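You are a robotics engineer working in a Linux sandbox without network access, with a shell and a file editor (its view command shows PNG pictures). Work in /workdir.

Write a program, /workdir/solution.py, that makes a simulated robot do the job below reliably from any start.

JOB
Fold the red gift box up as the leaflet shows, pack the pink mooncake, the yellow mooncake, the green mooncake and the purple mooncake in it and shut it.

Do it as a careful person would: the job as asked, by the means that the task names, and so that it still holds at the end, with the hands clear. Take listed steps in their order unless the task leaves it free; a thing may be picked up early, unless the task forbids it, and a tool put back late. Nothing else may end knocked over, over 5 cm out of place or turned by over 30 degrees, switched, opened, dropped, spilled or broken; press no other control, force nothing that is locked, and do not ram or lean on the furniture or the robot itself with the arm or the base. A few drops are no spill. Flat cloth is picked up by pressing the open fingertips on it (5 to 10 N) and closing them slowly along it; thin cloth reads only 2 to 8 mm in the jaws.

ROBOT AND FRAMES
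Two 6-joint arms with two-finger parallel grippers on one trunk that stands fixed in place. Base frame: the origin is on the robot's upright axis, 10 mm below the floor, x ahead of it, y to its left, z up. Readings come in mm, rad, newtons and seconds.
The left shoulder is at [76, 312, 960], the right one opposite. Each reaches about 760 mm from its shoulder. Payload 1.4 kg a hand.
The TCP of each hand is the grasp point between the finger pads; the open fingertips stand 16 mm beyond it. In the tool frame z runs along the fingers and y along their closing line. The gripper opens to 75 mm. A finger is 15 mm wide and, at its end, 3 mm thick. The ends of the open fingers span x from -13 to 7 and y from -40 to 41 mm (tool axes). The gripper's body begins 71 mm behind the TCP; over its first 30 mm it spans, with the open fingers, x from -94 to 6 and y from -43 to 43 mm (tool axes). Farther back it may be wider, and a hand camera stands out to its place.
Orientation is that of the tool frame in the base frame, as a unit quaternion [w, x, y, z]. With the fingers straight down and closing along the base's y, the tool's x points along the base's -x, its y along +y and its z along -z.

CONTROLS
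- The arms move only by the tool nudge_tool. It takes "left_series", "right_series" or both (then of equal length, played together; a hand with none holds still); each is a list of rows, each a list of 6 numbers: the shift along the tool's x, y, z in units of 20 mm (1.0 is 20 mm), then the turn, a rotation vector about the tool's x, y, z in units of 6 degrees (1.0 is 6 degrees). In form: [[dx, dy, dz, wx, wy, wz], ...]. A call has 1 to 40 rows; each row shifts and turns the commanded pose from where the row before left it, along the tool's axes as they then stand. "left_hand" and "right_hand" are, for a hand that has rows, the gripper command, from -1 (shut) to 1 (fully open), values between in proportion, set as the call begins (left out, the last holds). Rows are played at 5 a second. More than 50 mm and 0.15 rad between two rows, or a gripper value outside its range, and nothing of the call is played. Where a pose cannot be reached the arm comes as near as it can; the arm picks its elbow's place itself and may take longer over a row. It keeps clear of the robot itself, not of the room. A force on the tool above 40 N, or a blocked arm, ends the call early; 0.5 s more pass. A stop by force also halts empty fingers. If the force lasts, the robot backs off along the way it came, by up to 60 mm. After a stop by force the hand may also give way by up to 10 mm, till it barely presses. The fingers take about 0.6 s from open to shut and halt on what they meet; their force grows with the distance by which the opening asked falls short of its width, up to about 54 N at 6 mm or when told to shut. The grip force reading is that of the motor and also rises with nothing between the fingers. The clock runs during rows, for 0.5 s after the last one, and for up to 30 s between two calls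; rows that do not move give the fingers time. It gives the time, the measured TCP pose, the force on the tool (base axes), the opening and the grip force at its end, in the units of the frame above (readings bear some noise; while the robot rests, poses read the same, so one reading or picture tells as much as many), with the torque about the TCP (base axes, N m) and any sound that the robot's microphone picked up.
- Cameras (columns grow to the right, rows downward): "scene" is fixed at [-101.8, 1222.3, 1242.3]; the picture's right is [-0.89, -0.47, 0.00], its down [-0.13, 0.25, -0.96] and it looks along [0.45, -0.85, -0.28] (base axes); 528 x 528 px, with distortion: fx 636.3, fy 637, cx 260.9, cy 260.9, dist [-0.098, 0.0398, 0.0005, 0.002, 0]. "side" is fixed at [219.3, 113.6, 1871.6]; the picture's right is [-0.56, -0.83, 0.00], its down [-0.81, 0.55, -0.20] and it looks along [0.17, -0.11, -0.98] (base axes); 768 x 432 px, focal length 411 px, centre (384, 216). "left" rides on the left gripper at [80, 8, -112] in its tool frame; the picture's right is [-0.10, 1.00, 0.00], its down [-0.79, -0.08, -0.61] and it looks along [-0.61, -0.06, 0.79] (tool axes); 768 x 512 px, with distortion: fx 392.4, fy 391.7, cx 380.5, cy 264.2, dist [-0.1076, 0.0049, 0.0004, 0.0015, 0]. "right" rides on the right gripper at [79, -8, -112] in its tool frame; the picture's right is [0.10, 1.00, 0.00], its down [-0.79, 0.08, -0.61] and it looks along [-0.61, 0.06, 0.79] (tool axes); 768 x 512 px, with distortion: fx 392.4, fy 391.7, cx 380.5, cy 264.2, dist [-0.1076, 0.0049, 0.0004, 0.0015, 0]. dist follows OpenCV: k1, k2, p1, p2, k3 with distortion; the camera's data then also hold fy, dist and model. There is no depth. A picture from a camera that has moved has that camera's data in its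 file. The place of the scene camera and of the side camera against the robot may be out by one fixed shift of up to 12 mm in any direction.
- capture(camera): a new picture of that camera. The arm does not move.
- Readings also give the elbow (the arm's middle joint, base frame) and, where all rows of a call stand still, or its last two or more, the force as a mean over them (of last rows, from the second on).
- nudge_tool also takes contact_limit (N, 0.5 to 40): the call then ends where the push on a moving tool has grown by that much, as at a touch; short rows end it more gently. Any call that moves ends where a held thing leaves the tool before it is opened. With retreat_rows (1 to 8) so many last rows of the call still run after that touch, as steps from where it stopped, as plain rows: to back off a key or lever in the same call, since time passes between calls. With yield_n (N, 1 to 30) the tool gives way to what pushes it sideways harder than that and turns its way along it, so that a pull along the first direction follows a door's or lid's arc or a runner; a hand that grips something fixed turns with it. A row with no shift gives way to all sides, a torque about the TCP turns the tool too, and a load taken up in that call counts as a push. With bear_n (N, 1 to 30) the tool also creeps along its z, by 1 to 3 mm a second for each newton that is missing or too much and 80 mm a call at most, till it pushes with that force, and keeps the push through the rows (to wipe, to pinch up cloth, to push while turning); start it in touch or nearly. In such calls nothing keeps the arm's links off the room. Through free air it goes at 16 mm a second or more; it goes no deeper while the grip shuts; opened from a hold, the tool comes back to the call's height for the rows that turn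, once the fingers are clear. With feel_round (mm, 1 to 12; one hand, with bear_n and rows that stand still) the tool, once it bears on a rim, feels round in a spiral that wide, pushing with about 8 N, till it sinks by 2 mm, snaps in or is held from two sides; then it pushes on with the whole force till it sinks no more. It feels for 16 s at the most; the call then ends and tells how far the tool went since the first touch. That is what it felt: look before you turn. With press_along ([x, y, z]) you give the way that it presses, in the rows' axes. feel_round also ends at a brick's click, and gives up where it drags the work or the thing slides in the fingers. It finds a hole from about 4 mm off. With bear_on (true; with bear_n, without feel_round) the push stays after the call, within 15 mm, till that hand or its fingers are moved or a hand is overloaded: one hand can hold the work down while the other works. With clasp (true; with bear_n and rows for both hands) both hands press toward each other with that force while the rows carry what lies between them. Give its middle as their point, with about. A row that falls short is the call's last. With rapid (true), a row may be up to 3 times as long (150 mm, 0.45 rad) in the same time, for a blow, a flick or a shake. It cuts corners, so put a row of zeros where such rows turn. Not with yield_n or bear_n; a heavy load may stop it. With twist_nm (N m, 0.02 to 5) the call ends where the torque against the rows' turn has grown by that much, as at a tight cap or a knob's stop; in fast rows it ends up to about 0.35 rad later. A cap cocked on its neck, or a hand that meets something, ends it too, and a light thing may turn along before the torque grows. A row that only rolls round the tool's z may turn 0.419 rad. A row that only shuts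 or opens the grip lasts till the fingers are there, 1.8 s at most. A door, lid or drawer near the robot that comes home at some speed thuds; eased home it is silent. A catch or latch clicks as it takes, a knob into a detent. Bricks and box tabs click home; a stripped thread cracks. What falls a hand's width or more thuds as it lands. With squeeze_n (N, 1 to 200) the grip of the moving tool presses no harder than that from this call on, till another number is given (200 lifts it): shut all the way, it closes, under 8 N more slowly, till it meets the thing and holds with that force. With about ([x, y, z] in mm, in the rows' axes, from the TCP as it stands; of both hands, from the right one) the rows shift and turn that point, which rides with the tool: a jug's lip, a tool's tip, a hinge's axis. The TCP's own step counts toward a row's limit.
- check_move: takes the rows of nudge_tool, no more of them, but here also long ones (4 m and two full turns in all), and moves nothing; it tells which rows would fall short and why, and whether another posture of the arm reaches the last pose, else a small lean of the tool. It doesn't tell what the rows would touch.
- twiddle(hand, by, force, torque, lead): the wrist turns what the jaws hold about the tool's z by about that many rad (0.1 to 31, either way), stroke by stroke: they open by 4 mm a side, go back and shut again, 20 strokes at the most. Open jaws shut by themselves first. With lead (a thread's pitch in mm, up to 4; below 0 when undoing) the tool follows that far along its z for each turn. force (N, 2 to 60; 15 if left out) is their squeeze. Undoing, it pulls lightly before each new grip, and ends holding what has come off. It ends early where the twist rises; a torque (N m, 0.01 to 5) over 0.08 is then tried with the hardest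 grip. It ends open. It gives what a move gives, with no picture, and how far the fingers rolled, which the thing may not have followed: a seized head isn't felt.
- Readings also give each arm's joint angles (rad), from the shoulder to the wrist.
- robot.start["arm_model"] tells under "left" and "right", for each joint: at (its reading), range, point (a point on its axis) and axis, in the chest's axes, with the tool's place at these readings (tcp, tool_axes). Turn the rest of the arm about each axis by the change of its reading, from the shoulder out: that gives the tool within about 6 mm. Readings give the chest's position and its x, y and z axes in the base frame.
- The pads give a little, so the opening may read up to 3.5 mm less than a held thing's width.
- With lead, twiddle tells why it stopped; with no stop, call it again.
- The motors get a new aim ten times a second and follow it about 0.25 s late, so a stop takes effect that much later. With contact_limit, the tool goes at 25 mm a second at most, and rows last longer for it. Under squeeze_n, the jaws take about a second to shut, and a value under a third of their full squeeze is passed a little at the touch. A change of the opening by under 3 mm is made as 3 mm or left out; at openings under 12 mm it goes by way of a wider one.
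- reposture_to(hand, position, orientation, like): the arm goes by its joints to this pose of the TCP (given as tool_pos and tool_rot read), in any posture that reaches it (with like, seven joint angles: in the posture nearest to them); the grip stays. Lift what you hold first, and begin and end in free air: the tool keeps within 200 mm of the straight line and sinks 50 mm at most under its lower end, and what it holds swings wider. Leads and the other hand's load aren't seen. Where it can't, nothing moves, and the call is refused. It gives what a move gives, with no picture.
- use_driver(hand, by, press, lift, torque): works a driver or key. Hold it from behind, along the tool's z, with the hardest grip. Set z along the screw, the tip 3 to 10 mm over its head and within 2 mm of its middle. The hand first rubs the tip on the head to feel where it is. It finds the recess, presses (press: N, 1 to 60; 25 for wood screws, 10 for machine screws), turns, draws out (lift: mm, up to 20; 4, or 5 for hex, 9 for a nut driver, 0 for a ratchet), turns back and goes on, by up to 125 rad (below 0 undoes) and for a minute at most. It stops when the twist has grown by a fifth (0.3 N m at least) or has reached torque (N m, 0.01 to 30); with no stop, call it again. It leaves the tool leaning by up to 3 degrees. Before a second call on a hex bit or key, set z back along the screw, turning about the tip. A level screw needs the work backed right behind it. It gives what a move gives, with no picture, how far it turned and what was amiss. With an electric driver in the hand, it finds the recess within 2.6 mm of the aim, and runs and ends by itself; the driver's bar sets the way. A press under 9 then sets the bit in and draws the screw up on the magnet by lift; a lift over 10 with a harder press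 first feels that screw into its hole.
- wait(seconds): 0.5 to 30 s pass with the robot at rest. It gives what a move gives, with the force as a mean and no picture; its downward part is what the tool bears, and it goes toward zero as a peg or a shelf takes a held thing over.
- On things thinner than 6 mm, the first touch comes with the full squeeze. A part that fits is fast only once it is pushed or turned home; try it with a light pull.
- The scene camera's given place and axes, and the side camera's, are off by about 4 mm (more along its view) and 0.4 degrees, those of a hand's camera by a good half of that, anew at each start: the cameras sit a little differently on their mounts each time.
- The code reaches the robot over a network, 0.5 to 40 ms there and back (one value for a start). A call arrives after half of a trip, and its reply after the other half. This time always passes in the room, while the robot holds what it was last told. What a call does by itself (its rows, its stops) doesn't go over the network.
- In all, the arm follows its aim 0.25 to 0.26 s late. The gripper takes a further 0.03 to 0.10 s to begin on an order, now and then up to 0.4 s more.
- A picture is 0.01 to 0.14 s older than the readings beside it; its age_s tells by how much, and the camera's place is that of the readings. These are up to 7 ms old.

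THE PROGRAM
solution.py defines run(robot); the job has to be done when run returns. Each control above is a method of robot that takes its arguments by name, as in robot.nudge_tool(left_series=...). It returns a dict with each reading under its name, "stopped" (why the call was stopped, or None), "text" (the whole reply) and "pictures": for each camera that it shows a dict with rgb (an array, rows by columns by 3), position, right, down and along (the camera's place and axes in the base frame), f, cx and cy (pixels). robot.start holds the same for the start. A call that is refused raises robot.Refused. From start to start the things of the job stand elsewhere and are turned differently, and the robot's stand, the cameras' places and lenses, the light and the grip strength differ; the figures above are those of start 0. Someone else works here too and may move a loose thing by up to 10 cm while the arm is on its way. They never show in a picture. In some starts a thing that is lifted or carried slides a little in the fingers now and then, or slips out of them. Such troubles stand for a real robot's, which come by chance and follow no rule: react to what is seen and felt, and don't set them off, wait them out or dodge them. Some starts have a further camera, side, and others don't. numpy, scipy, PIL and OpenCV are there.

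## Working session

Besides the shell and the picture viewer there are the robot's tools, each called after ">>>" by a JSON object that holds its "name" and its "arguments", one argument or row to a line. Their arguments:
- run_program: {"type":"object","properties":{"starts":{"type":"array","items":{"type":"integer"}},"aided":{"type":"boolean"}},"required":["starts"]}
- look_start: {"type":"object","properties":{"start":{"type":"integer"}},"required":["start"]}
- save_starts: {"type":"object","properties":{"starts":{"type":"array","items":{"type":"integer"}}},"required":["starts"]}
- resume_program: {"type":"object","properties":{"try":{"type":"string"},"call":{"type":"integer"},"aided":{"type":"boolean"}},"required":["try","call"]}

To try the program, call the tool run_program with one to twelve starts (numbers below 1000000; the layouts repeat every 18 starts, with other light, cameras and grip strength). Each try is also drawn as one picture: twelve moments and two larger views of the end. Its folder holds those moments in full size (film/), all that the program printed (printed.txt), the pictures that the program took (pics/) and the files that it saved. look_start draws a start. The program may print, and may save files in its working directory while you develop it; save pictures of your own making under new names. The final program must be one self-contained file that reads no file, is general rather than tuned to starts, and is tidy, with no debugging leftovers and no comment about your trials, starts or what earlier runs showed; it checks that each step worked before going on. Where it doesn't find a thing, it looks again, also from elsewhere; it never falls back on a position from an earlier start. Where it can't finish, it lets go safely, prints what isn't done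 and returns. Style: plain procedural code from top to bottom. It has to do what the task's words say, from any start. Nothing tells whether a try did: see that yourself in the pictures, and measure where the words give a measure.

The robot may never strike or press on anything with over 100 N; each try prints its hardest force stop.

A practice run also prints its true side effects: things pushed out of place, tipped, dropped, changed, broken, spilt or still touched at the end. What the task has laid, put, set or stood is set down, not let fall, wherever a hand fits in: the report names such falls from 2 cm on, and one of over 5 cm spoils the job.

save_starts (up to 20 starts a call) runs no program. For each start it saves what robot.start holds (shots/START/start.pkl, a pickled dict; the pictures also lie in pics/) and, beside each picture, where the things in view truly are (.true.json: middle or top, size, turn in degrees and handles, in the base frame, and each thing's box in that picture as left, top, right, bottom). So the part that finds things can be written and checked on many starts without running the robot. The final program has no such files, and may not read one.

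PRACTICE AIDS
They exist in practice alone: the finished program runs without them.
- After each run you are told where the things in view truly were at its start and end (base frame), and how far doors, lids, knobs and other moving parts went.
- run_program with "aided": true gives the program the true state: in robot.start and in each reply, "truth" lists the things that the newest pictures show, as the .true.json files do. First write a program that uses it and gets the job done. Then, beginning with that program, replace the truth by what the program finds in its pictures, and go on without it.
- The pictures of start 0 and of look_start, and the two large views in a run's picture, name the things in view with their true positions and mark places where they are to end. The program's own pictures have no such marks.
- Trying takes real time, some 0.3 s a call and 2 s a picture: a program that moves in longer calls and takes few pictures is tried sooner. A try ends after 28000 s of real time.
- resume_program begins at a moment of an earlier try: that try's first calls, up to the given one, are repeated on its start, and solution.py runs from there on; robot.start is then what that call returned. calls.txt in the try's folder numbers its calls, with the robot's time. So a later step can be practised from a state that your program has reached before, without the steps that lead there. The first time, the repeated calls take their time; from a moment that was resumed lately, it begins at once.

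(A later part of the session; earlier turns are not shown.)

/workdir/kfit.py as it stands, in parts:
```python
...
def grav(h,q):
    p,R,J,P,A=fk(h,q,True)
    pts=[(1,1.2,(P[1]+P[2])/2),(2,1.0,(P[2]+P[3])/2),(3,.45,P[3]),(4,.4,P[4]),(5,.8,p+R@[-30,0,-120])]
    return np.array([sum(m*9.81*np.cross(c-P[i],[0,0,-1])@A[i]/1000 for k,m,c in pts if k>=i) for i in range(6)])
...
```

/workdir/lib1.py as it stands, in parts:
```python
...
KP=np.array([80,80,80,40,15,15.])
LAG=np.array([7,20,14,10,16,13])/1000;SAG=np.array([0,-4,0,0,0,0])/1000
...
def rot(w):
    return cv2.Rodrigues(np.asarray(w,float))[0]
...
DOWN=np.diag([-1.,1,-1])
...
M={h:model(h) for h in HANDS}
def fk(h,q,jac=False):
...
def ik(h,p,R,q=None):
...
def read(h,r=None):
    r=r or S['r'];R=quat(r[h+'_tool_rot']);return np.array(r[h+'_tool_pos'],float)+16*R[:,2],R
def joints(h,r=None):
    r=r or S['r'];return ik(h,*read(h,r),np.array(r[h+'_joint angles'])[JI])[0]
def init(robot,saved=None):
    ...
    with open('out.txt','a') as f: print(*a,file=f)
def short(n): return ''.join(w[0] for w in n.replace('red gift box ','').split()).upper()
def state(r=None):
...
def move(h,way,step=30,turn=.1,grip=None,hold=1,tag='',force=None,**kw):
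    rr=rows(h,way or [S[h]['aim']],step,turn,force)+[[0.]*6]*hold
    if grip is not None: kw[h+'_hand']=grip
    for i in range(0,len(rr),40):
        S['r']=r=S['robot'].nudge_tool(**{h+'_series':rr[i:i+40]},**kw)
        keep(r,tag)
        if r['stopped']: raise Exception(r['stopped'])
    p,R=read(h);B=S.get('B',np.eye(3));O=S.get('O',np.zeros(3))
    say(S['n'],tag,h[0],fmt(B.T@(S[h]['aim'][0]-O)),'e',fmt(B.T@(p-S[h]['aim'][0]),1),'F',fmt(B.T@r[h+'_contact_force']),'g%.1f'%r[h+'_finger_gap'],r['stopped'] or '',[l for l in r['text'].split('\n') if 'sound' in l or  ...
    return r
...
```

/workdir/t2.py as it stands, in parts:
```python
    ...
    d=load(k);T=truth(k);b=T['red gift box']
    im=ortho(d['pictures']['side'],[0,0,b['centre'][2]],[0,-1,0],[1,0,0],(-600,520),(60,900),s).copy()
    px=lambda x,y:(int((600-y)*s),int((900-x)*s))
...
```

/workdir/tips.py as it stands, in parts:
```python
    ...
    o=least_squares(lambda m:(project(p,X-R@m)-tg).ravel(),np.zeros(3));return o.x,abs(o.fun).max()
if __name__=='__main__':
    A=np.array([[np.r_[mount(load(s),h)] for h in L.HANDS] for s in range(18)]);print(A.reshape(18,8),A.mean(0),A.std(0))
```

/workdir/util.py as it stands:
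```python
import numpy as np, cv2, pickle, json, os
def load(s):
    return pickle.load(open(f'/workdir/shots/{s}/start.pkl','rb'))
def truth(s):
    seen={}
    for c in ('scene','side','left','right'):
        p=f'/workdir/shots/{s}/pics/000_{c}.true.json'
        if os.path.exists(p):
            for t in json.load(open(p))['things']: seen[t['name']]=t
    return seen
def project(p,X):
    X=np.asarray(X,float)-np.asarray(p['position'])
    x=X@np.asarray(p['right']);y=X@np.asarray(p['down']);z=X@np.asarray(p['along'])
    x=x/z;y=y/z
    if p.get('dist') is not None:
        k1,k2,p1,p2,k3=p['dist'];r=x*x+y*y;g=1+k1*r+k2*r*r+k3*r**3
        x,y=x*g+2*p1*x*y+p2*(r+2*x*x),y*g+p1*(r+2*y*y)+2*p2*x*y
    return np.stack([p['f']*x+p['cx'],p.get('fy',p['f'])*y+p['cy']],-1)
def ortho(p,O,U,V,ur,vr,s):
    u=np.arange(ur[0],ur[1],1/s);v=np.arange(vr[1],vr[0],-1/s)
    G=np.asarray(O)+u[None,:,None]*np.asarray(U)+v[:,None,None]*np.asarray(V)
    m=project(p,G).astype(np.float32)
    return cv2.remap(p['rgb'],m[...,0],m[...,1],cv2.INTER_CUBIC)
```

View /workdir/v/a0.png

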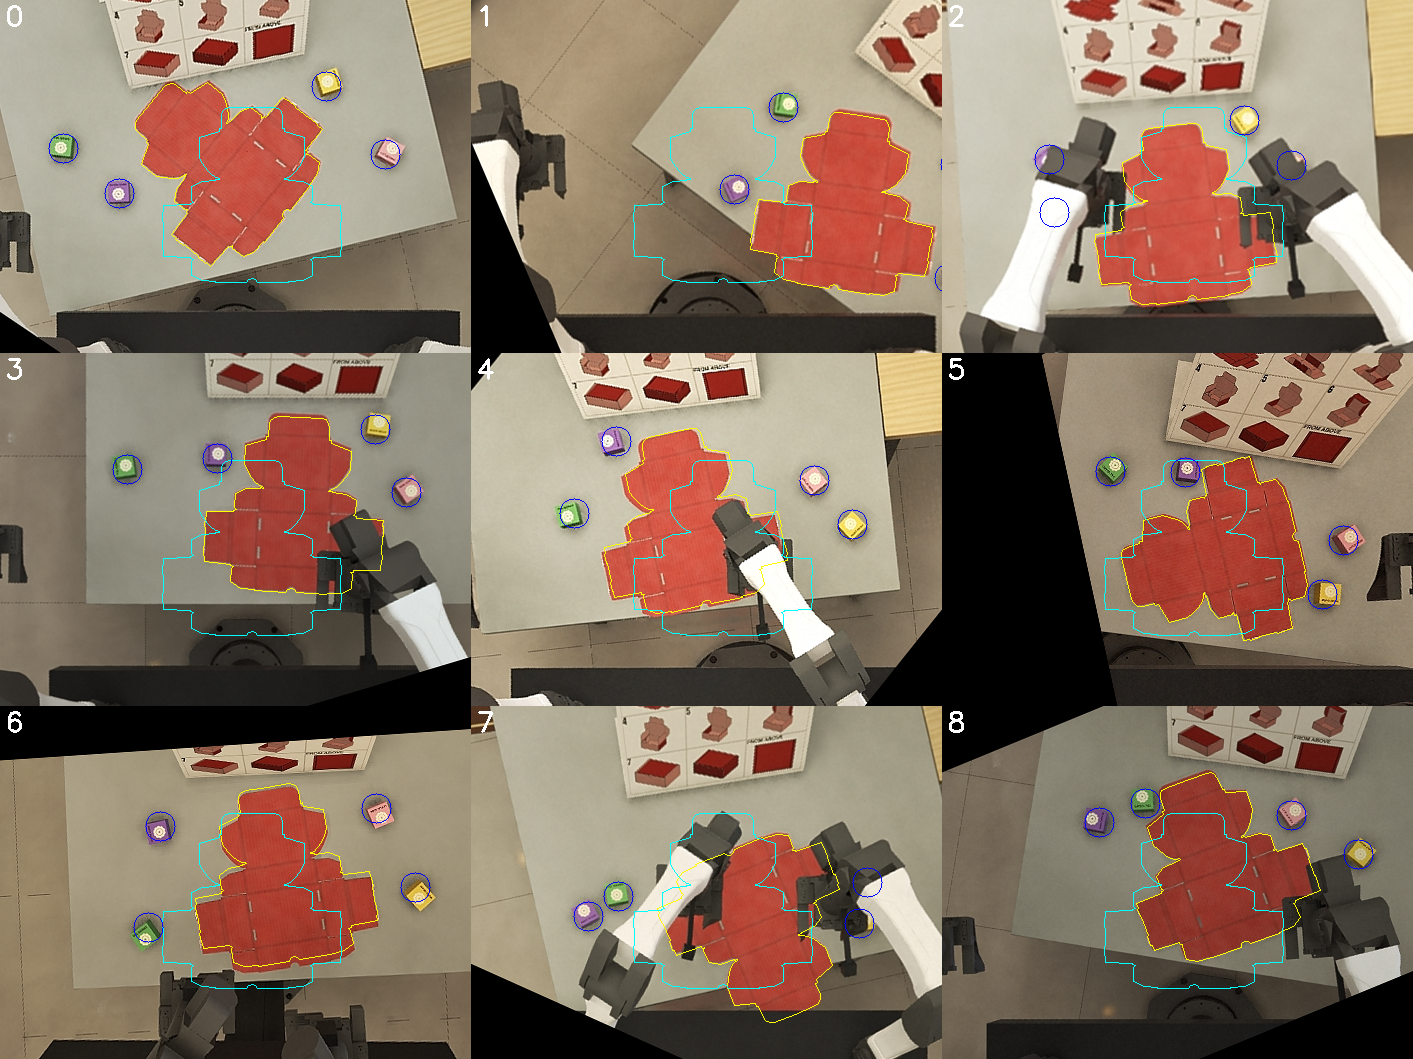

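View /workdir/v/a1.png

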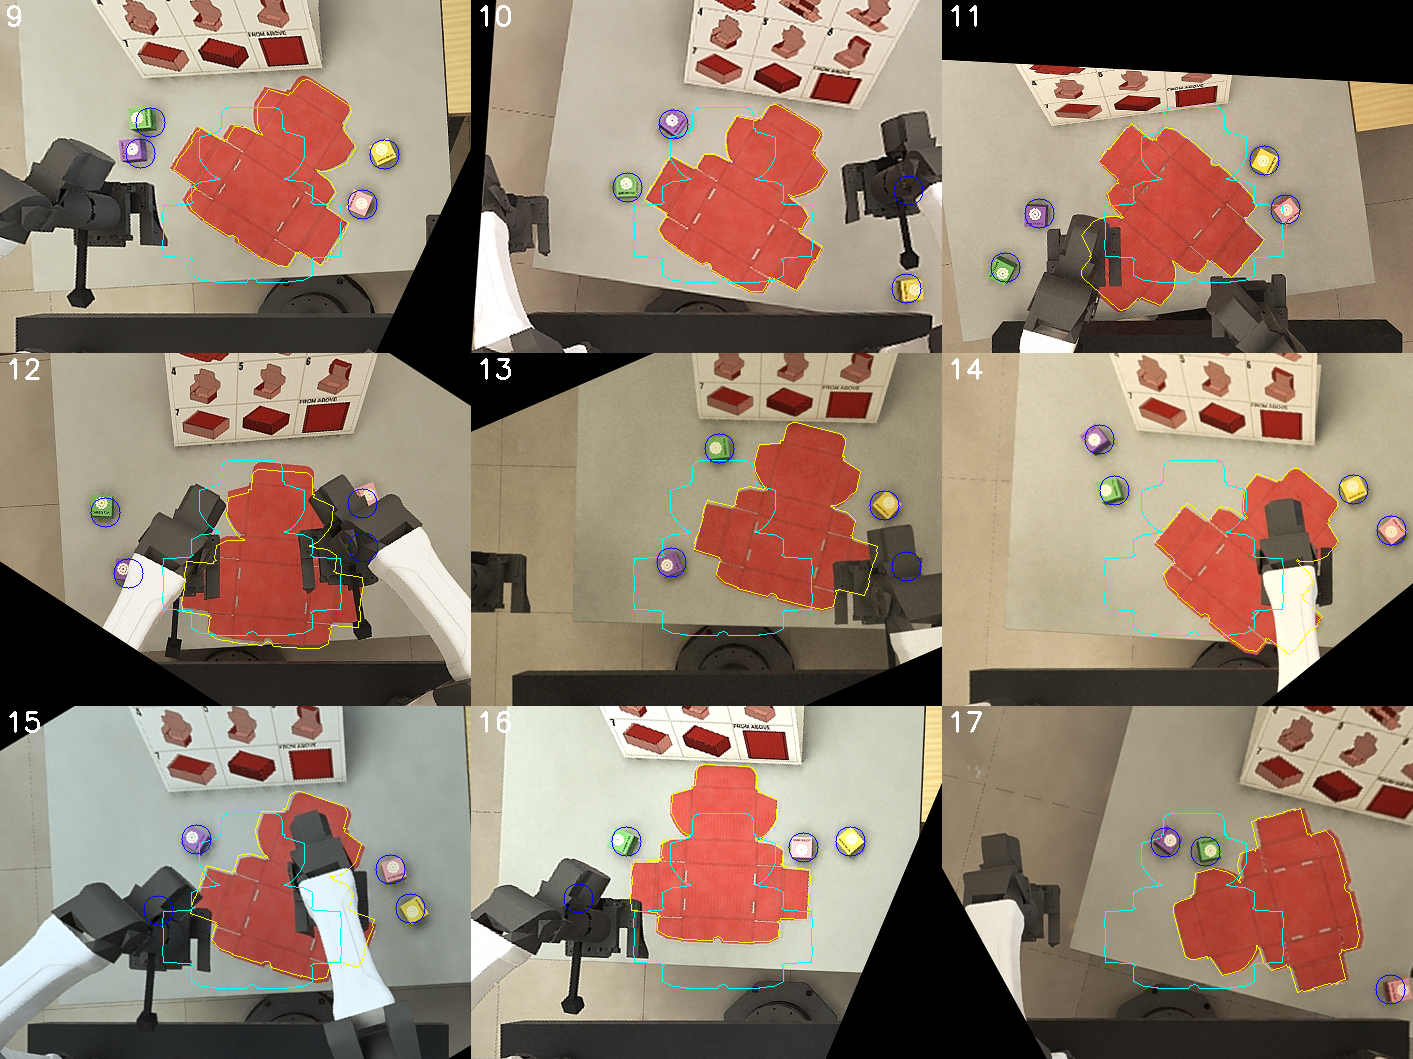

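```bash
cd /workdir && cat > sur.py <<'E'
"""Local stand-in for the robot, built from measured figures; only for roughing out motions."""
import numpy as np, mujoco, cv2
from scipy.spatial import ConvexHull
from scipy.spatial.transform import Rotation as Rot
import lib1 as K
H=('left','right')
def panels():
    P={'base':(None,None,None,[(-88,-64),(88,-64),(88,64),(-88,64)],0)}
    P['front wall']=('base',(0,-64),(0,-1),[(-86,-64),(86,-64),(86,-122.7),(-86,-122.7)],172)
    P['back wall']=('base',(0,64),(0,1),[(-86,64),(86,64),(86,122.7),(-86,122.7)],172)
    P['lid']=('back wall',(0,122.7),(0,1),[(-78,122.7),(78,122.7),(78,246.3),(-78,246.3)],156)
    P['tuck flap']=('lid',(0,246.3),(0,1),[(s*u,v) for s in(1,-1) for u,v in[(73,246.3),(73,280),(70,290),(62,297.5),(52,300.3)]],146)
    for n,s in(('right ',1),('left ',-1)):
        m=lambda L,t=1:[(s*u,t*v) for u,v in L]
        P[n+'outer wall']=('base',(88.5*s,0),(s,0),m([(88.5,-64.5),(93,-66.3),(146.5,-66.3),(146.5,66.3),(93,66.3),(88.5,64.5)]),128)
        P[n+'wall top']=(n+'outer wall',(146.5*s,0),(s,0),m([(146.5,-61.8),(153,-61.8),(153,61.8),(146.5,61.8)]),124)
        P[n+'inner wall']=(n+'wall top',(153*s,0),(s,0),m([(153,-61.6),(209.5,-58.7),(209.5,58.7),(153,61.6)]),124)
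        for e,t in(('front',-1),('back',1)):
            P[n+e+' ear']=(e+' wall',(85.2*s,0),(s,0),m([(85.2,68.2),(141.5,68.2),(145.7,72.5),(145.7,104.6),(120.7,118.4),(85.2,120.7)],t),53)
        P[n+'lid wing']=('lid',(77.5*s,0),(s,0),m([(77.5,125),(87,127.3),(97,134),(107,144.6),(117,159.7),(126.6,178.4),(126.6,224.3),(77.5,241.5)]),116)
    return P
PAN=panels()
def slab(L): return [(x,y,z) for z,x0,x1,t in L for x in(x0,x1) for y in(0,t)]
def box(x,y,z): return [(a,b,c) for a in x for b in y for c in z]
FING=[slab([(0,-5,6,2.5),(-16,-19,6,5)]),slab([(-16,-19,6,5),(-28,-32,6,8)]),slab([(-28,-32,6,8),(-38,-45,6,12)]),slab([(-38,-45,6,12),(-61,-95,6,22),(-70,-95,6,24)])]
BODY=[box((-95,6),(-50,50),(-71,-100)),box((-78,-10),(-34,34),(-100,-182)),box((70,102),(-16,16),(-126,-156)),box((-10,80),(-6,6),(-140,-155))]
def f(a): return ' '.join('%.6g'%x for x in np.ravel(a))
class Refused(Exception): pass
class Sur:
    Refused=Refused
    def __init__(o,pose=(400,0,-90),z=740,seed=0,err=1.,cakes=(),mu=.5,stiff=1.,ang={},edge=100):
        o.rng=g=np.random.default_rng(seed);o.z=z;me=[];o.film=[];o.hits={};o.every=0
        def mesh(v,**k):
            me.append(f'<mesh name="m{len(me)}" vertex="{f(np.array(v)/1000)}"/>');return f'<geom type="mesh" mesh="m{len(me)-1}" '+' '.join(f'{a}="{b}"' for a,b in k.items())+'/>'
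        def pan(n):
            p,a,d,poly,l=PAN[n];s=mesh([(u,v,w) for u,v in poly for w in(-1.25,1.25)],density=200,rgba='.75 .25 .2 1',name=n)+''.join(pan(c) for c in PAN if PAN[c][0]==n)
            if not p: return f'<body name="base" pos="{f([pose[0]/1e3,pose[1]/1e3,(z+1.3)/1e3])}" euler="0 0 {np.radians(pose[2])}"><freejoint name="free"/>{s}</body>'
            k=l/1e3*stiff*(.6 if 'top' in n or 'inner' in n else 1)
            return f'<body name="{n}"><joint name="{n}" pos="{f(np.r_[a,0]/1e3)}" axis="{d[1]} {-d[0]} 0" stiffness="{k}" damping="{k*.04}" armature="1e-5" range="-1.2 {1.66 if "top" in n or "inner" in n else 3.0}"/>{s}</body>'
        arms='';act='';eq=''
        for h in H:
            m=K.M[h];T=lambda v:np.array(v)@K.DOWN.T+m['p'];gk=dict(rgba='.15 .15 .15 1',friction='1.2',priority=1,contype=2 if h=='left' else 4,conaffinity=5 if h=='left' else 3)
            s=''.join(mesh(T(v),mass=.15 if i<2 else .03,name=f'{h} body{i}',**gk) for i,v in enumerate(BODY))
            for sg in(1,-1):
                s+=f'<body gravcomp="1"><joint name="{h}f{sg}" type="slide" axis="0 {sg} 0" range="0 .0375" damping="60" armature=".5"/>'+''.join(mesh(T(np.array(v)*[1,sg,1]),mass=.015,name=f'{h} f{"+" if sg>0 else "-"}{i}',**gk) for i,v in enumerate(FING))+'</body>'
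            eq+=f'<joint joint1="{h}f1" joint2="{h}f-1" solref=".004 1"/>'
            for i in range(5,-1,-1):
                ge=f'<geom type="capsule" name="{h} link{i}" size=".032" fromto="{f(m["pt"][i]/1e3)} {f(m["pt"][i+1]/1e3)}" mass="{[.5,1,.8,.4,.3][i]}" rgba=".8 .8 .8 1" contype="{gk["contype"]}" conaffinity="{gk["conaffinity"]}"/>' if i<5 else ''
                s=f'<body gravcomp="1"><joint name="{h}{i}" pos="{f(m["pt"][i]/1e3)}" axis="{f(m["ax"][i])}" ref="{m["at"][i]}" damping="{[5,5,5,1.5,1,1][i]}" armature="{[.03,.03,.03,.005,.005,.005][i]}" frictionloss="{K.LAG[i]*K.KP[i]*(1+.2*err*g.normal())}" solimpfriction=".999 .9999 .001"/>{ge}{s}</body>'
            arms+=s;act+=''.join(f'<position joint="{h}{i}" kp="{K.KP[i]}"/>' for i in range(6))+f'<position joint="{h}f1" kp="18000" forcerange="-108 108"/>'
        ck=''.join(f'<body name="{n} mooncake" pos="{f([x/1e3,y/1e3,(z+15)/1e3])}" euler="0 0 {np.radians(a)}"><freejoint/><geom name="{n}" type="box" size=".024 .024 .012" mass=".05" rgba="{c} 1"/></body>' for (x,y,a),n,c in zip(cakes,('pink','yellow','green','purple'),('.9 .6 .65','.9 .8 .15','.3 .6 .2','.45 .25 .6')))
        o.m=m=mujoco.MjModel.from_xml_string(f'<mujoco><compiler angle="radian"/><option timestep=".002" integrator="implicitfast" cone="elliptic" impratio="10"><flag multiccd="enable"/></option><default><geom friction="{mu}" solref=".005 1" solimp=".98 .999 .001"/><joint solreflimit=".005 1" solimplimit=".98 .999 .001"/></default><worldbody><geom name="table" type="box" pos="{edge/1e3+.5} 0 {z/1e3-.02}" size=".5 .7 .02" rgba=".65 .65 .6 1"/><geom name="trunk" type="box" pos="0 0 .7" size=".06 .06 .2" rgba=".2 .2 .2 1"/>{pan("base")}{arms}{ck}</worldbody><asset>{"".join(me)}</asset><equality>{eq}</equality><actuator>{act}</actuator></mujoco>')
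        o.d=d=mujoco.MjData(m);o.names=[n for n in PAN if n!='base'];o.cq=np.array([m.joint(n).qposadr[0] for n in o.names])
        for n,a in ang.items():
            a=np.radians(np.ones(2)*a);i=m.joint(n).qposadr[0];d.qpos[i]=a[0];m.qpos_spring[i]=a[1]
        o.aq={h:[m.joint(f'{h}{i}').qposadr[0] for i in range(6)] for h in H};o.cmd={};o.grip={h:1 for h in H};o.off={h:g.normal(size=6)*[.002,.0015,.0015,.003,.004,.006]*err for h in H};o.qc=np.zeros((2,7))
        for i,h in enumerate(H):
            o.cmd[h]=(np.array([260,400-800*i,990.]),K.DOWN);q=K.ik(h,o.cmd[h][0]-[0,0,16],K.DOWN)[0];d.qpos[o.aq[h]]=q+o.off[h];o.qc[i]=np.r_[q+o.off[h],.0375]
            for sg in(1,-1): d.joint(f'{h}f{sg}').qpos=.0375
        d.ctrl[:]=o.qc.ravel();o.faces={}
        for i in range(m.ngeom):
            t=m.geom_type[i];s=m.geom_size[i]
            if t==7: k=m.geom_dataid[i];v=m.mesh_vert[m.mesh_vertadr[k]:][:m.mesh_vertnum[k]].astype(float)
            else: v=np.array(box(*[(-1,1)]*3))*(s if t==6 else[s[0]*.85,s[0]*.85,s[1]+s[0]*.6])
            E=np.unique(ConvexHull(v).equations.round(4),axis=0);F=[]
            for e in E:
                w=v[abs(v@e[:3]+e[3])<1.5e-4]
                if len(w)<3: continue
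                c=w-w.mean(0);F.append((w[np.argsort(np.arctan2(c@np.cross(e[:3],c[0]),c@c[0]))],e[:3]))
            o.faces[i]=F
        o.peak=np.zeros(len(o.names));o.tick(10);o.start=o.reply();o.start['pictures']={}
    def tick(o,n):
        m,d=o.m,o.d
        for _ in range(n):
            for i,h in enumerate(H): o.qc[i,6]+=np.clip((o.grip[h]+1)/2*.0375-(.006 if o.grip[h]==-1 else 0)-o.qc[i,6],-.0013,.0013)
            d.ctrl[:]+=(o.qc.ravel()-d.ctrl)*.15;mujoco.mj_step(m,d,10)
            q=d.qpos[o.cq];r=m.qpos_spring[o.cq];e=q-r;o.peak=np.maximum(o.peak,q);a=abs(r)
            m.qpos_spring[o.cq]=r+np.maximum(e-.25-.74*a,0)*.3+np.maximum(e-.14-.57*a,0)*.02/4.5+np.minimum(e+.56,0)*.02
            for c in d.contact.geom:
                a,b=sorted((m.geom(c[0]).name,m.geom(c[1]).name),key=lambda n:n in PAN or n=='table')
                if a not in PAN and a!='table' and not(b in('table','base') and ' ' not in a): o.hits[a[0].upper()+a.split()[-1]+'~'+(K.short(b) if b in PAN else b)]=1
            if o.every and int(d.time/.02+.5)%int(o.every/.02)==0: o.shot('')
    def shot(o,tag): o.film.append((tag,o.d.geom_xpos.copy(),o.d.geom_xmat.copy(),o.d.body('base').xpos*1e3))
    def reply(o):
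        d=o.d;r=dict(t=d.time,stopped=None,text='',pictures={})
        for i,h in enumerate(H):
            q=d.qpos[o.aq[h]]-o.off[h];p,R,J,_,_=K.fk(h,q,True);J[:3]/=1000
            r[h+'_tool_pos']=p-16*R[:,2];r[h+'_tool_rot']=np.roll(Rot.from_matrix(R).as_quat(),1);r[h+'_joint angles']=np.insert(q,2,0)
            r[h+'_contact_force']=-np.linalg.solve(J.T,d.actuator_force[7*i:7*i+6])[:3];r[h+'_finger_gap']=d.joint(h+'f1').qpos[0]*2e3;r[h+'_gripper_force']=abs(d.actuator_force[7*i+6])/2
        T=[]
        for n,b in [('red gift box','base')]+[(o.m.body(i).name,)*2 for i in range(o.m.nbody) if 'moon' in o.m.body(i).name]:
            b=d.body(b);R=b.xmat.reshape(3,3);T.append(dict(name=n,centre=list(b.xpos*1e3),yaw=np.degrees(np.arctan2(R[1,0],R[0,0])),tilt=np.degrees(np.arccos(min(1,R[2,2]))),foot_top_z=[o.z,o.z+3]))
        r['truth']=T+[dict(name='red gift box '+n,now=round(np.degrees(q))) for n,q in zip(o.names,d.qpos[o.cq])]
        r['hits']=' '.join(o.hits);o.hits={};return r
    def nudge_tool(o,squeeze_n=None,**k):
        ser={h:k[h+'_series'] for h in H if h+'_series' in k};n={len(s) for s in ser.values()};assert len(n)==1 and max(n)<=40
        for h in ser:
            o.grip[h]=k.get(h+'_hand',o.grip[h]);assert abs(o.grip[h])<=1
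            if squeeze_n: o.m.actuator_forcerange[7*H.index(h)+6,0]=-2*min(54,squeeze_n)
        for j in range(max(n)):
            for _ in range(2):
                for h in ser:
                    w=np.array(ser[h][j]);p,R=o.cmd[h];assert np.linalg.norm(w[:3])<=2.5 and np.linalg.norm(w[3:])*6<8.6
                    if _==0: o.cmd[h+'d']=R@w[:3]*10
                    o.cmd[h]=p,R=p+o.cmd[h+'d'],R@K.rot(np.radians(w[3:]*3));o.qc[H.index(h),:6]=np.clip(K.ik(h,p+16*R[:,2],R)[0],*K.M[h]['rng'].T)+o.off[h]
                o.tick(5)
        o.tick(25);return o.reply()
    def wait(o,seconds): o.tick(int(seconds*50));return o.reply()
    def render(o,pos,C,fl,W,Hh,st=None):
        xp,xm=st or(o.d.geom_xpos,o.d.geom_xmat);im=np.full((Hh,W,3),(150,135,110),np.uint8);zb=np.zeros((Hh,W),np.float32)
        for i,F in o.faces.items():
            R=C.T@xm[i].reshape(3,3);t=C.T@(xp[i]-pos/1e3)
            for v,n in F:
                v=v@R.T+t;n=R@n;c=v[0]@n
                if c>=-1e-6 or v[:,2].max()<.02: continue
                if v[:,2].min()<.02:
                    w=[]
                    for a,b in zip(v,np.roll(v,-1,0)):
                        if a[2]>=.02: w.append(a)
                        if(a[2]>=.02)!=(b[2]>=.02): w.append(a+(b-a)*(.02-a[2])/(b[2]-a[2]))
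                    v=np.array(w)
                a=v[:,:2]/v[:,2:]*fl+[W/2,Hh/2];x0,y0=np.clip(a.min(0),0,[W,Hh]).astype(int);x1,y1=np.clip(a.max(0)+2,0,[W,Hh]).astype(int)
                if x1<=x0 or y1<=y0: continue
                k=np.zeros((y1-y0,x1-x0),np.uint8);pp=np.int32((a-[x0,y0])*8);cv2.fillConvexPoly(k,pp,1,8,3)
                if st: cv2.polylines(k,[pp],1,2,1,8,3)
                z=np.minimum(((np.arange(x0,x1)-W/2)[None]*n[0]/fl+(np.arange(y0,y1)-Hh/2)[:,None]*n[1]/fl+n[2])/c,1/v[:,2].min());u=(k>0)&(z>zb[y0:y1,x0:x1])
                zb[y0:y1,x0:x1][u]=z[u];col=o.m.geom_rgba[i,:3]*255*(.72+.28*(C@n)@[-.3,.35,.88])
                if st and col[0]<60: col=col*2.5
                im[y0:y1,x0:x1][u]=col;im[y0:y1,x0:x1][u&(k==2)]=col*.5
        return im
    def capture(o,camera):
        if camera in H:
            s=1 if camera=='left' else -1;C=np.array([[-.1*s,1,0],[-.79,-.08*s,-.61],[-.61,-.06*s,.79]]).T;C=Rot.from_matrix(C).as_matrix();c=np.array([80,8*s,-128]);q=o.d.qpos[o.aq[camera]]
            (p,R),(p2,R2)=K.fk(camera,q),K.fk(camera,q-o.off[camera]);im=o.render(p+R@c,R@C,392,768,512);pos,C,fl=p2+R2@c,R2@C,392
        else:
            pos,C,fl,W,Hh={'scene':([-102,1222,1242],[[-.89,-.47,0],[-.13,.25,-.96],[.45,-.85,-.28]],636,528,528),'side':([219,114,1872],[[-.56,-.83,0],[-.81,.55,-.2],[.17,-.11,-.98]],411,768,432)}[camera]
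            pos=np.array(pos,float);C=Rot.from_matrix(np.array(C).T).as_matrix();im=o.render(pos,C,fl,W,Hh)
        return dict(pictures={camera:dict(rgb=im,position=pos,right=C[:,0],down=C[:,1],along=C[:,2],f=fl,cx=im.shape[1]/2,cy=im.shape[0]/2)},truth=o.reply()['truth'])
    def sheet(o,fn,views=((200,25),),cols=6,size=290,sel=None,fl=2.4):
        ims=[]
        for tag,xp,xm,c in (o.film if sel is None else sel):
            r=[]
            for az,el in views:
                a,e=np.radians([az,el]);z=-np.array([np.cos(a)*np.cos(e),np.sin(a)*np.cos(e),np.sin(e)]);x=np.cross(z,[0,0,1]);x/=np.linalg.norm(x)
                r.append(o.render(c+[20,0,70]-z*1000,np.array([x,np.cross(z,x),z]).T,size*fl,size,int(size*.8),(xp,xm)))
            r=np.vstack(r);cv2.putText(r,tag,(3,14),0,.5,(255,255,0),1);ims.append(r)
        while len(ims)%cols: ims.append(ims[0]*0)
        cv2.imwrite(fn,np.vstack([np.hstack(ims[i:i+cols]) for i in range(0,len(ims),cols)])[...,::-1])
if __name__=='__main__':
    import time;s=Sur();t=time.time();s.wait(5);print(time.time()-t)
E
python3 sur.py; cat exp/e5.py; cat runs/011*/out.txt | cut -c1-170 | head -40
```

```text
0.34446120262145996
def main(robot):
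    h='right';off=np.array([0,2.,0]);G=-1
    def Q(u,v,z,t):
        p,R=P(u,v,z,rx(t)@ry(-8));return p-R@off,R
    v=85;t=12;u=137;z=-1
    arc=lambda a,r,t:Q(u-59+r*np.cos(np.radians(a)),v,z+r*np.sin(np.radians(a)),t)
    def push(a,hold=1):
        move(h,[arc(b,42,22) for b in np.linspace(70,a,6)],step=15,hold=hold)
        move(h,[arc(b,42,22) for b in np.linspace(a,80,4)]+[Q(125,v,42,22)],step=25)
    move(h,[Q(130,v,80,22),Q(125,v,42,22)])
    push(130)
    push(130,50)
    push(155)
    push(175)
    push(200)
    push(200,20)
    move(h,[],hold=30)
    move(h,[Q(125,v,75,10),Q(40,v,75,0),Q(40,v,45,0)])
    for uu in (100,125):
        move(h,[Q(uu,v,35,-5)],step=15)
        move(h,[Q(50,v,45,0)])
    snap('scene')
15  r (148 85 25) e (-0.1 -0.1 -1.4) F (0 -1 1) g0.0   B308,19,747 y-83 t0 RBE=5
16  r (112 85 -3) e (23.6 1.7 3.5) F (6 -3 3) g0.0   B308,19,747 y-83 t0 RBE=4.8
17  r (112 85 12) e (23.6 2.4 -5.3) F (4 1 -1) g0.0   B308,19,747 y-83 t0 RBE=9
18  r (110 85 24) e (23.1 2.0 -6.6) F (4 3 -0) g0.0   B308,19,747 y-83 t0 RBE=21.7
19  r (94 85 38) e (23.3 2.0 1.4) F (5 -0 1) g0.0   B308,19,747 y-83 t0 RBE=47.1
20  r (119 85 12) e (5.5 -0.4 0.2) F (1 1 2) g0.0   B308,19,747 y-83 t0 RBE=33.7
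21  r (80 85 40) e (5.2 -0.2 -4.3) F (1 -0 -2) g0.0   B308,19,747 y-83 t0 RBE=79.1
22  r (112 85 25) e (2.7 1.3 2.0) F (-0 -1 0) g0.0   B308,19,747 y-83 t0 RBE=49.5
23  r (65 85 38) e (4.1 0.3 0.4) F (2 -4 0) g0.0   B308,19,747 y-83 t0 RBE=103
24  r (101 85 34) e (2.9 -0.5 -2.3) F (-1 3 -1) g0.0   B308,19,747 y-83 t0 RBE=60.9
25  r (53 85 30) e (4.7 -0.2 1.0) F (3 -4 1) g0.0   B308,19,747 y-83 t0 RBE=124
26  r (87 85 39) e (2.3 -0.4 -3.0) F (-0 3 -1) g0.0   B308,19,747 y-83 t0 RBE=77.3
27  r (96 85 87) e (0.3 1.2 -0.1) F (0 -1 -2) g0.0   B308,19,747 y-83 t0 RBE=62.1
28  r (215 -0 15) e (1.3 -1.9 0.0) F (0 2 -1) g0.0   B308,19,747 y-83 t0
29  r (182 0 -3) e (21.6 0.0 2.6) F (5 -2 3) g0.0   B308,19,747 y-83 t0
30  r (182 0 9) e (21.7 0.4 -2.5) F (5 0 -1) g0.0   B308,19,747 y-83 t0 RIW=1.2 ROW=1.4 RWT=1.3
31  r (215 0 4) e (2.6 0.8 -1.2) F (-1 2 -1) g0.0   B308,19,747 y-83 t0 RIW=1.2 ROW=0.6 RWT=1.2
32  r (182 -0 -3) e (21.7 3.2 2.2) F (8 -2 8) g0.0   B308,19,747 y-83 t0 RIW=1.2 ROW=0.5 RWT=1.2
33  r (180 -0 15) e (23.4 3.2 -4.1) F (6 1 -1) g0.0   B308,19,747 y-83 t0 RIW=2.7 ROW=3.7 RWT=3
34  r (174 0 34) e (26.1 2.2 -8.1) F (6 3 0) g0.0   B308,19,747 y-83 t0 RIW=8.5 ROW=6.2 RWT=8.9
35  r (166 -0 59) e (9.0 0.7 -4.1) F (1 -2 2) g0.0   B308,19,747 y-83 t0 RIW=13.2 ROW=17.7 RWT=22.7
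36  r (136 0 85) e (3.1 3.9 1.4) F (2 -0 -1) g0.0   B308,19,747 y-83 t0 RIW=9.5 ROW=47.2 RWT=18.5
37  r (172 0 47) e (2.2 -1.2 -2.6) F (-1 -2 1) g0.0   B308,19,747 y-83 t0 RIW=2.7 ROW=27.9 RWT=9.8
38  r (103 0 97) e (2.7 1.5 -0.5) F (2 -2 -1) g0.0   B308,19,747 y-83 t0 RIW=5.3 ROW=69.4 RWT=13.6
39  r (150 -0 75) e (2.5 -1.1 -1.3) F (0 -1 2) g0.0   B308,19,747 y-83 t0 RIW=3.2 ROW=46.3 RWT=10.4
40  r (69 0 97) e (4.3 -0.0 -0.9) F (3 -2 0) g0.0   B308,19,747 y-83 t0 RIW=4.6 ROW=89.6 RWT=12.6
41  r (120 0 92) e (1.8 0.9 -0.9) F (-1 2 -0) g0.0   B308,19,747 y-83 t0 RIW=3.1 ROW=65.1 RWT=10.6
43  r (166 0 137) e (0.4 0.7 -0.1) F (-0 -0 -1) g0.0   B308,19,747 y-83 t0 RIW=1.3 ROW=42.2 RWT=7.9
44  r (166 0 137) e (0.5 -0.2 0.6) F (-1 0 -1) g0.0   B308,19,747 y-83 t0 RIW=1.3 ROW=42.2 RWT=7.9
```

```bash
cd /workdir && cat > t.py <<'E'
from kfit import *
for run in('013_start12','013_start2'):
    log=[e for e in pickle.load(open(f'runs/{run}/log.pkl','rb')) if 'left_tool_pos' in e]
    for h in('right','left'):
        A=[];pq=None
        for e in log[1:]:
            s=pickle.loads(e['saved'])[h];qc=ik(h,*s['cmd'])[0];q=joints(h,e)
            if pq is not None and abs(qc-pq).max()>1e-3 and not e['tag']: A.append([(qc-q)*1000,s['lead']/L.LAG,grav(h,q),(qc-pq)*1000])
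            pq=qc
        A=np.array(A);print(run,h)
        for j in range(6):
            M=np.c_[A[:,1,j],np.ones(len(A))];c=np.linalg.lstsq(M,A[:,0,j])[0];print('  J',j,c,'res',(A[:,0,j]-M@c).round(0))
E
python3 t.py
```

```text
013_start12 right
  J 0 [ 5.8 -3.7] res [-5. -8.  0. -1.  3.  1.  6.  1.  1.  2. -1. -0.  1.]
  J 1 [18.2 -1.1] res [-4. -5. 10.  6.  1. -1.  1.  2. -7. -0. -1. -0. -1.]
  J 2 [14.5 -4.8] res [ -6.   3. -13.  -2.  -4.  -0.   4.  -2.   3.   7.   4.  -4.   9.]
  J 3 [19.   1.4] res [ -5.   7.   1.  -7.  -0.  -7.   2.   9.  -1.  -9. -12.   5.  17.]
  J 4 [13.1  0.5] res [  4.  13.  18.  -7. -14.  -9.   3.  -1.   6.  -1. -10.  -3.   1.]
  J 5 [18.5 -6.2] res [-34.  -1.  10.  -0.  10.   4.  12.   9.  -6.   4.  15.   2. -24.]
013_start12 left
  J 0 [5.3 1.1] res [-4. -1.  2. -0. -0. -1.  4.  2. -2.  2.  1. -2.]
  J 1 [19.3 -3. ] res [-13.   4.  -4.  10.   7.  -4.   3.  -4.   6.  -3.  -8.   7.]
  J 2 [13.5 -1.6] res [ 11.  -5.   7. -15.  -0.   4.   1.   5.  -4.   2.  -1.  -6.]
  J 3 [15.9 -1.6] res [-14.   2. -12.  13.   5.   3.   1.  -1.  -0. -10.  -5.  19.]
  J 4 [14.4 -2.1] res [  0.  -2.   4. -10.  -4.   2.   8.   3.   4.   2.  -3.  -5.]
  J 5 [18.6 -1.7] res [  0.   9.   8. -11.   8.   3.   4.  -3.  -2.  10.   4. -30.]
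013_start2 right
  J 0 [ 6.8 -1.1] res [-1. -4. -3.  0.  1. -0.  2.  3.  2.  3. -1.  4. -6.]
  J 1 [19.3 -0.8] res [-0. -7.  0.  1. -3. -1. -2.  1.  2.  8. -2. -1.  3.]
  J 2 [17.1 -2.3] res [-8.  5. -1.  6.  2. -0. -2. -1. -4. -4. -5.  6.  6.]
  J 3 [15.1 -1.9] res [ -2.  13.   0. -11.  -8. -10.   6.  -0.   5.   3.  -7.  -3.  14.]
  J 4 [16.6 -4.1] res [-16.  -1.  -1.  -1.  -8.  -2.   5.   7.  15.   6.  -3.  -0.  -1.]
  J 5 [21.1 -2.9] res [-29.  -1.  10.   5.  -8.   2.   9.  10.  -1.   4.  15.  10. -24.]
013_start2 left
  J 0 [ 6.  -0.2] res [-2. -1. -1.  1.  0.  2.  2.  0.  0. -0. -5.  5.]
  J 1 [18.2 -1.8] res [ -1.   2.   0.   1.  -2.   1.   4.   6.   4.  -2.  -3. -10.]
  J 2 [12.2 -3.1] res [-2. -5.  1. -5.  3. -0. -3. -5. -0.  3.  8.  4.]
  J 3 [16.3  2.7] res [ 5. -3. -8.  0. -4.  7.  4. -3. -7. -6. -2. 17.]
  J 4 [16.   6.9] res [ 18.  21.  -8. -10. -14.  -5.  -5.   3.  -5.  -5.   2.   8.]
  J 5 [16.7 -2.6] res [  8.   5.   1.  -4.   4.   5.   4.  -8.  -0.   9.   1. -24.]
```

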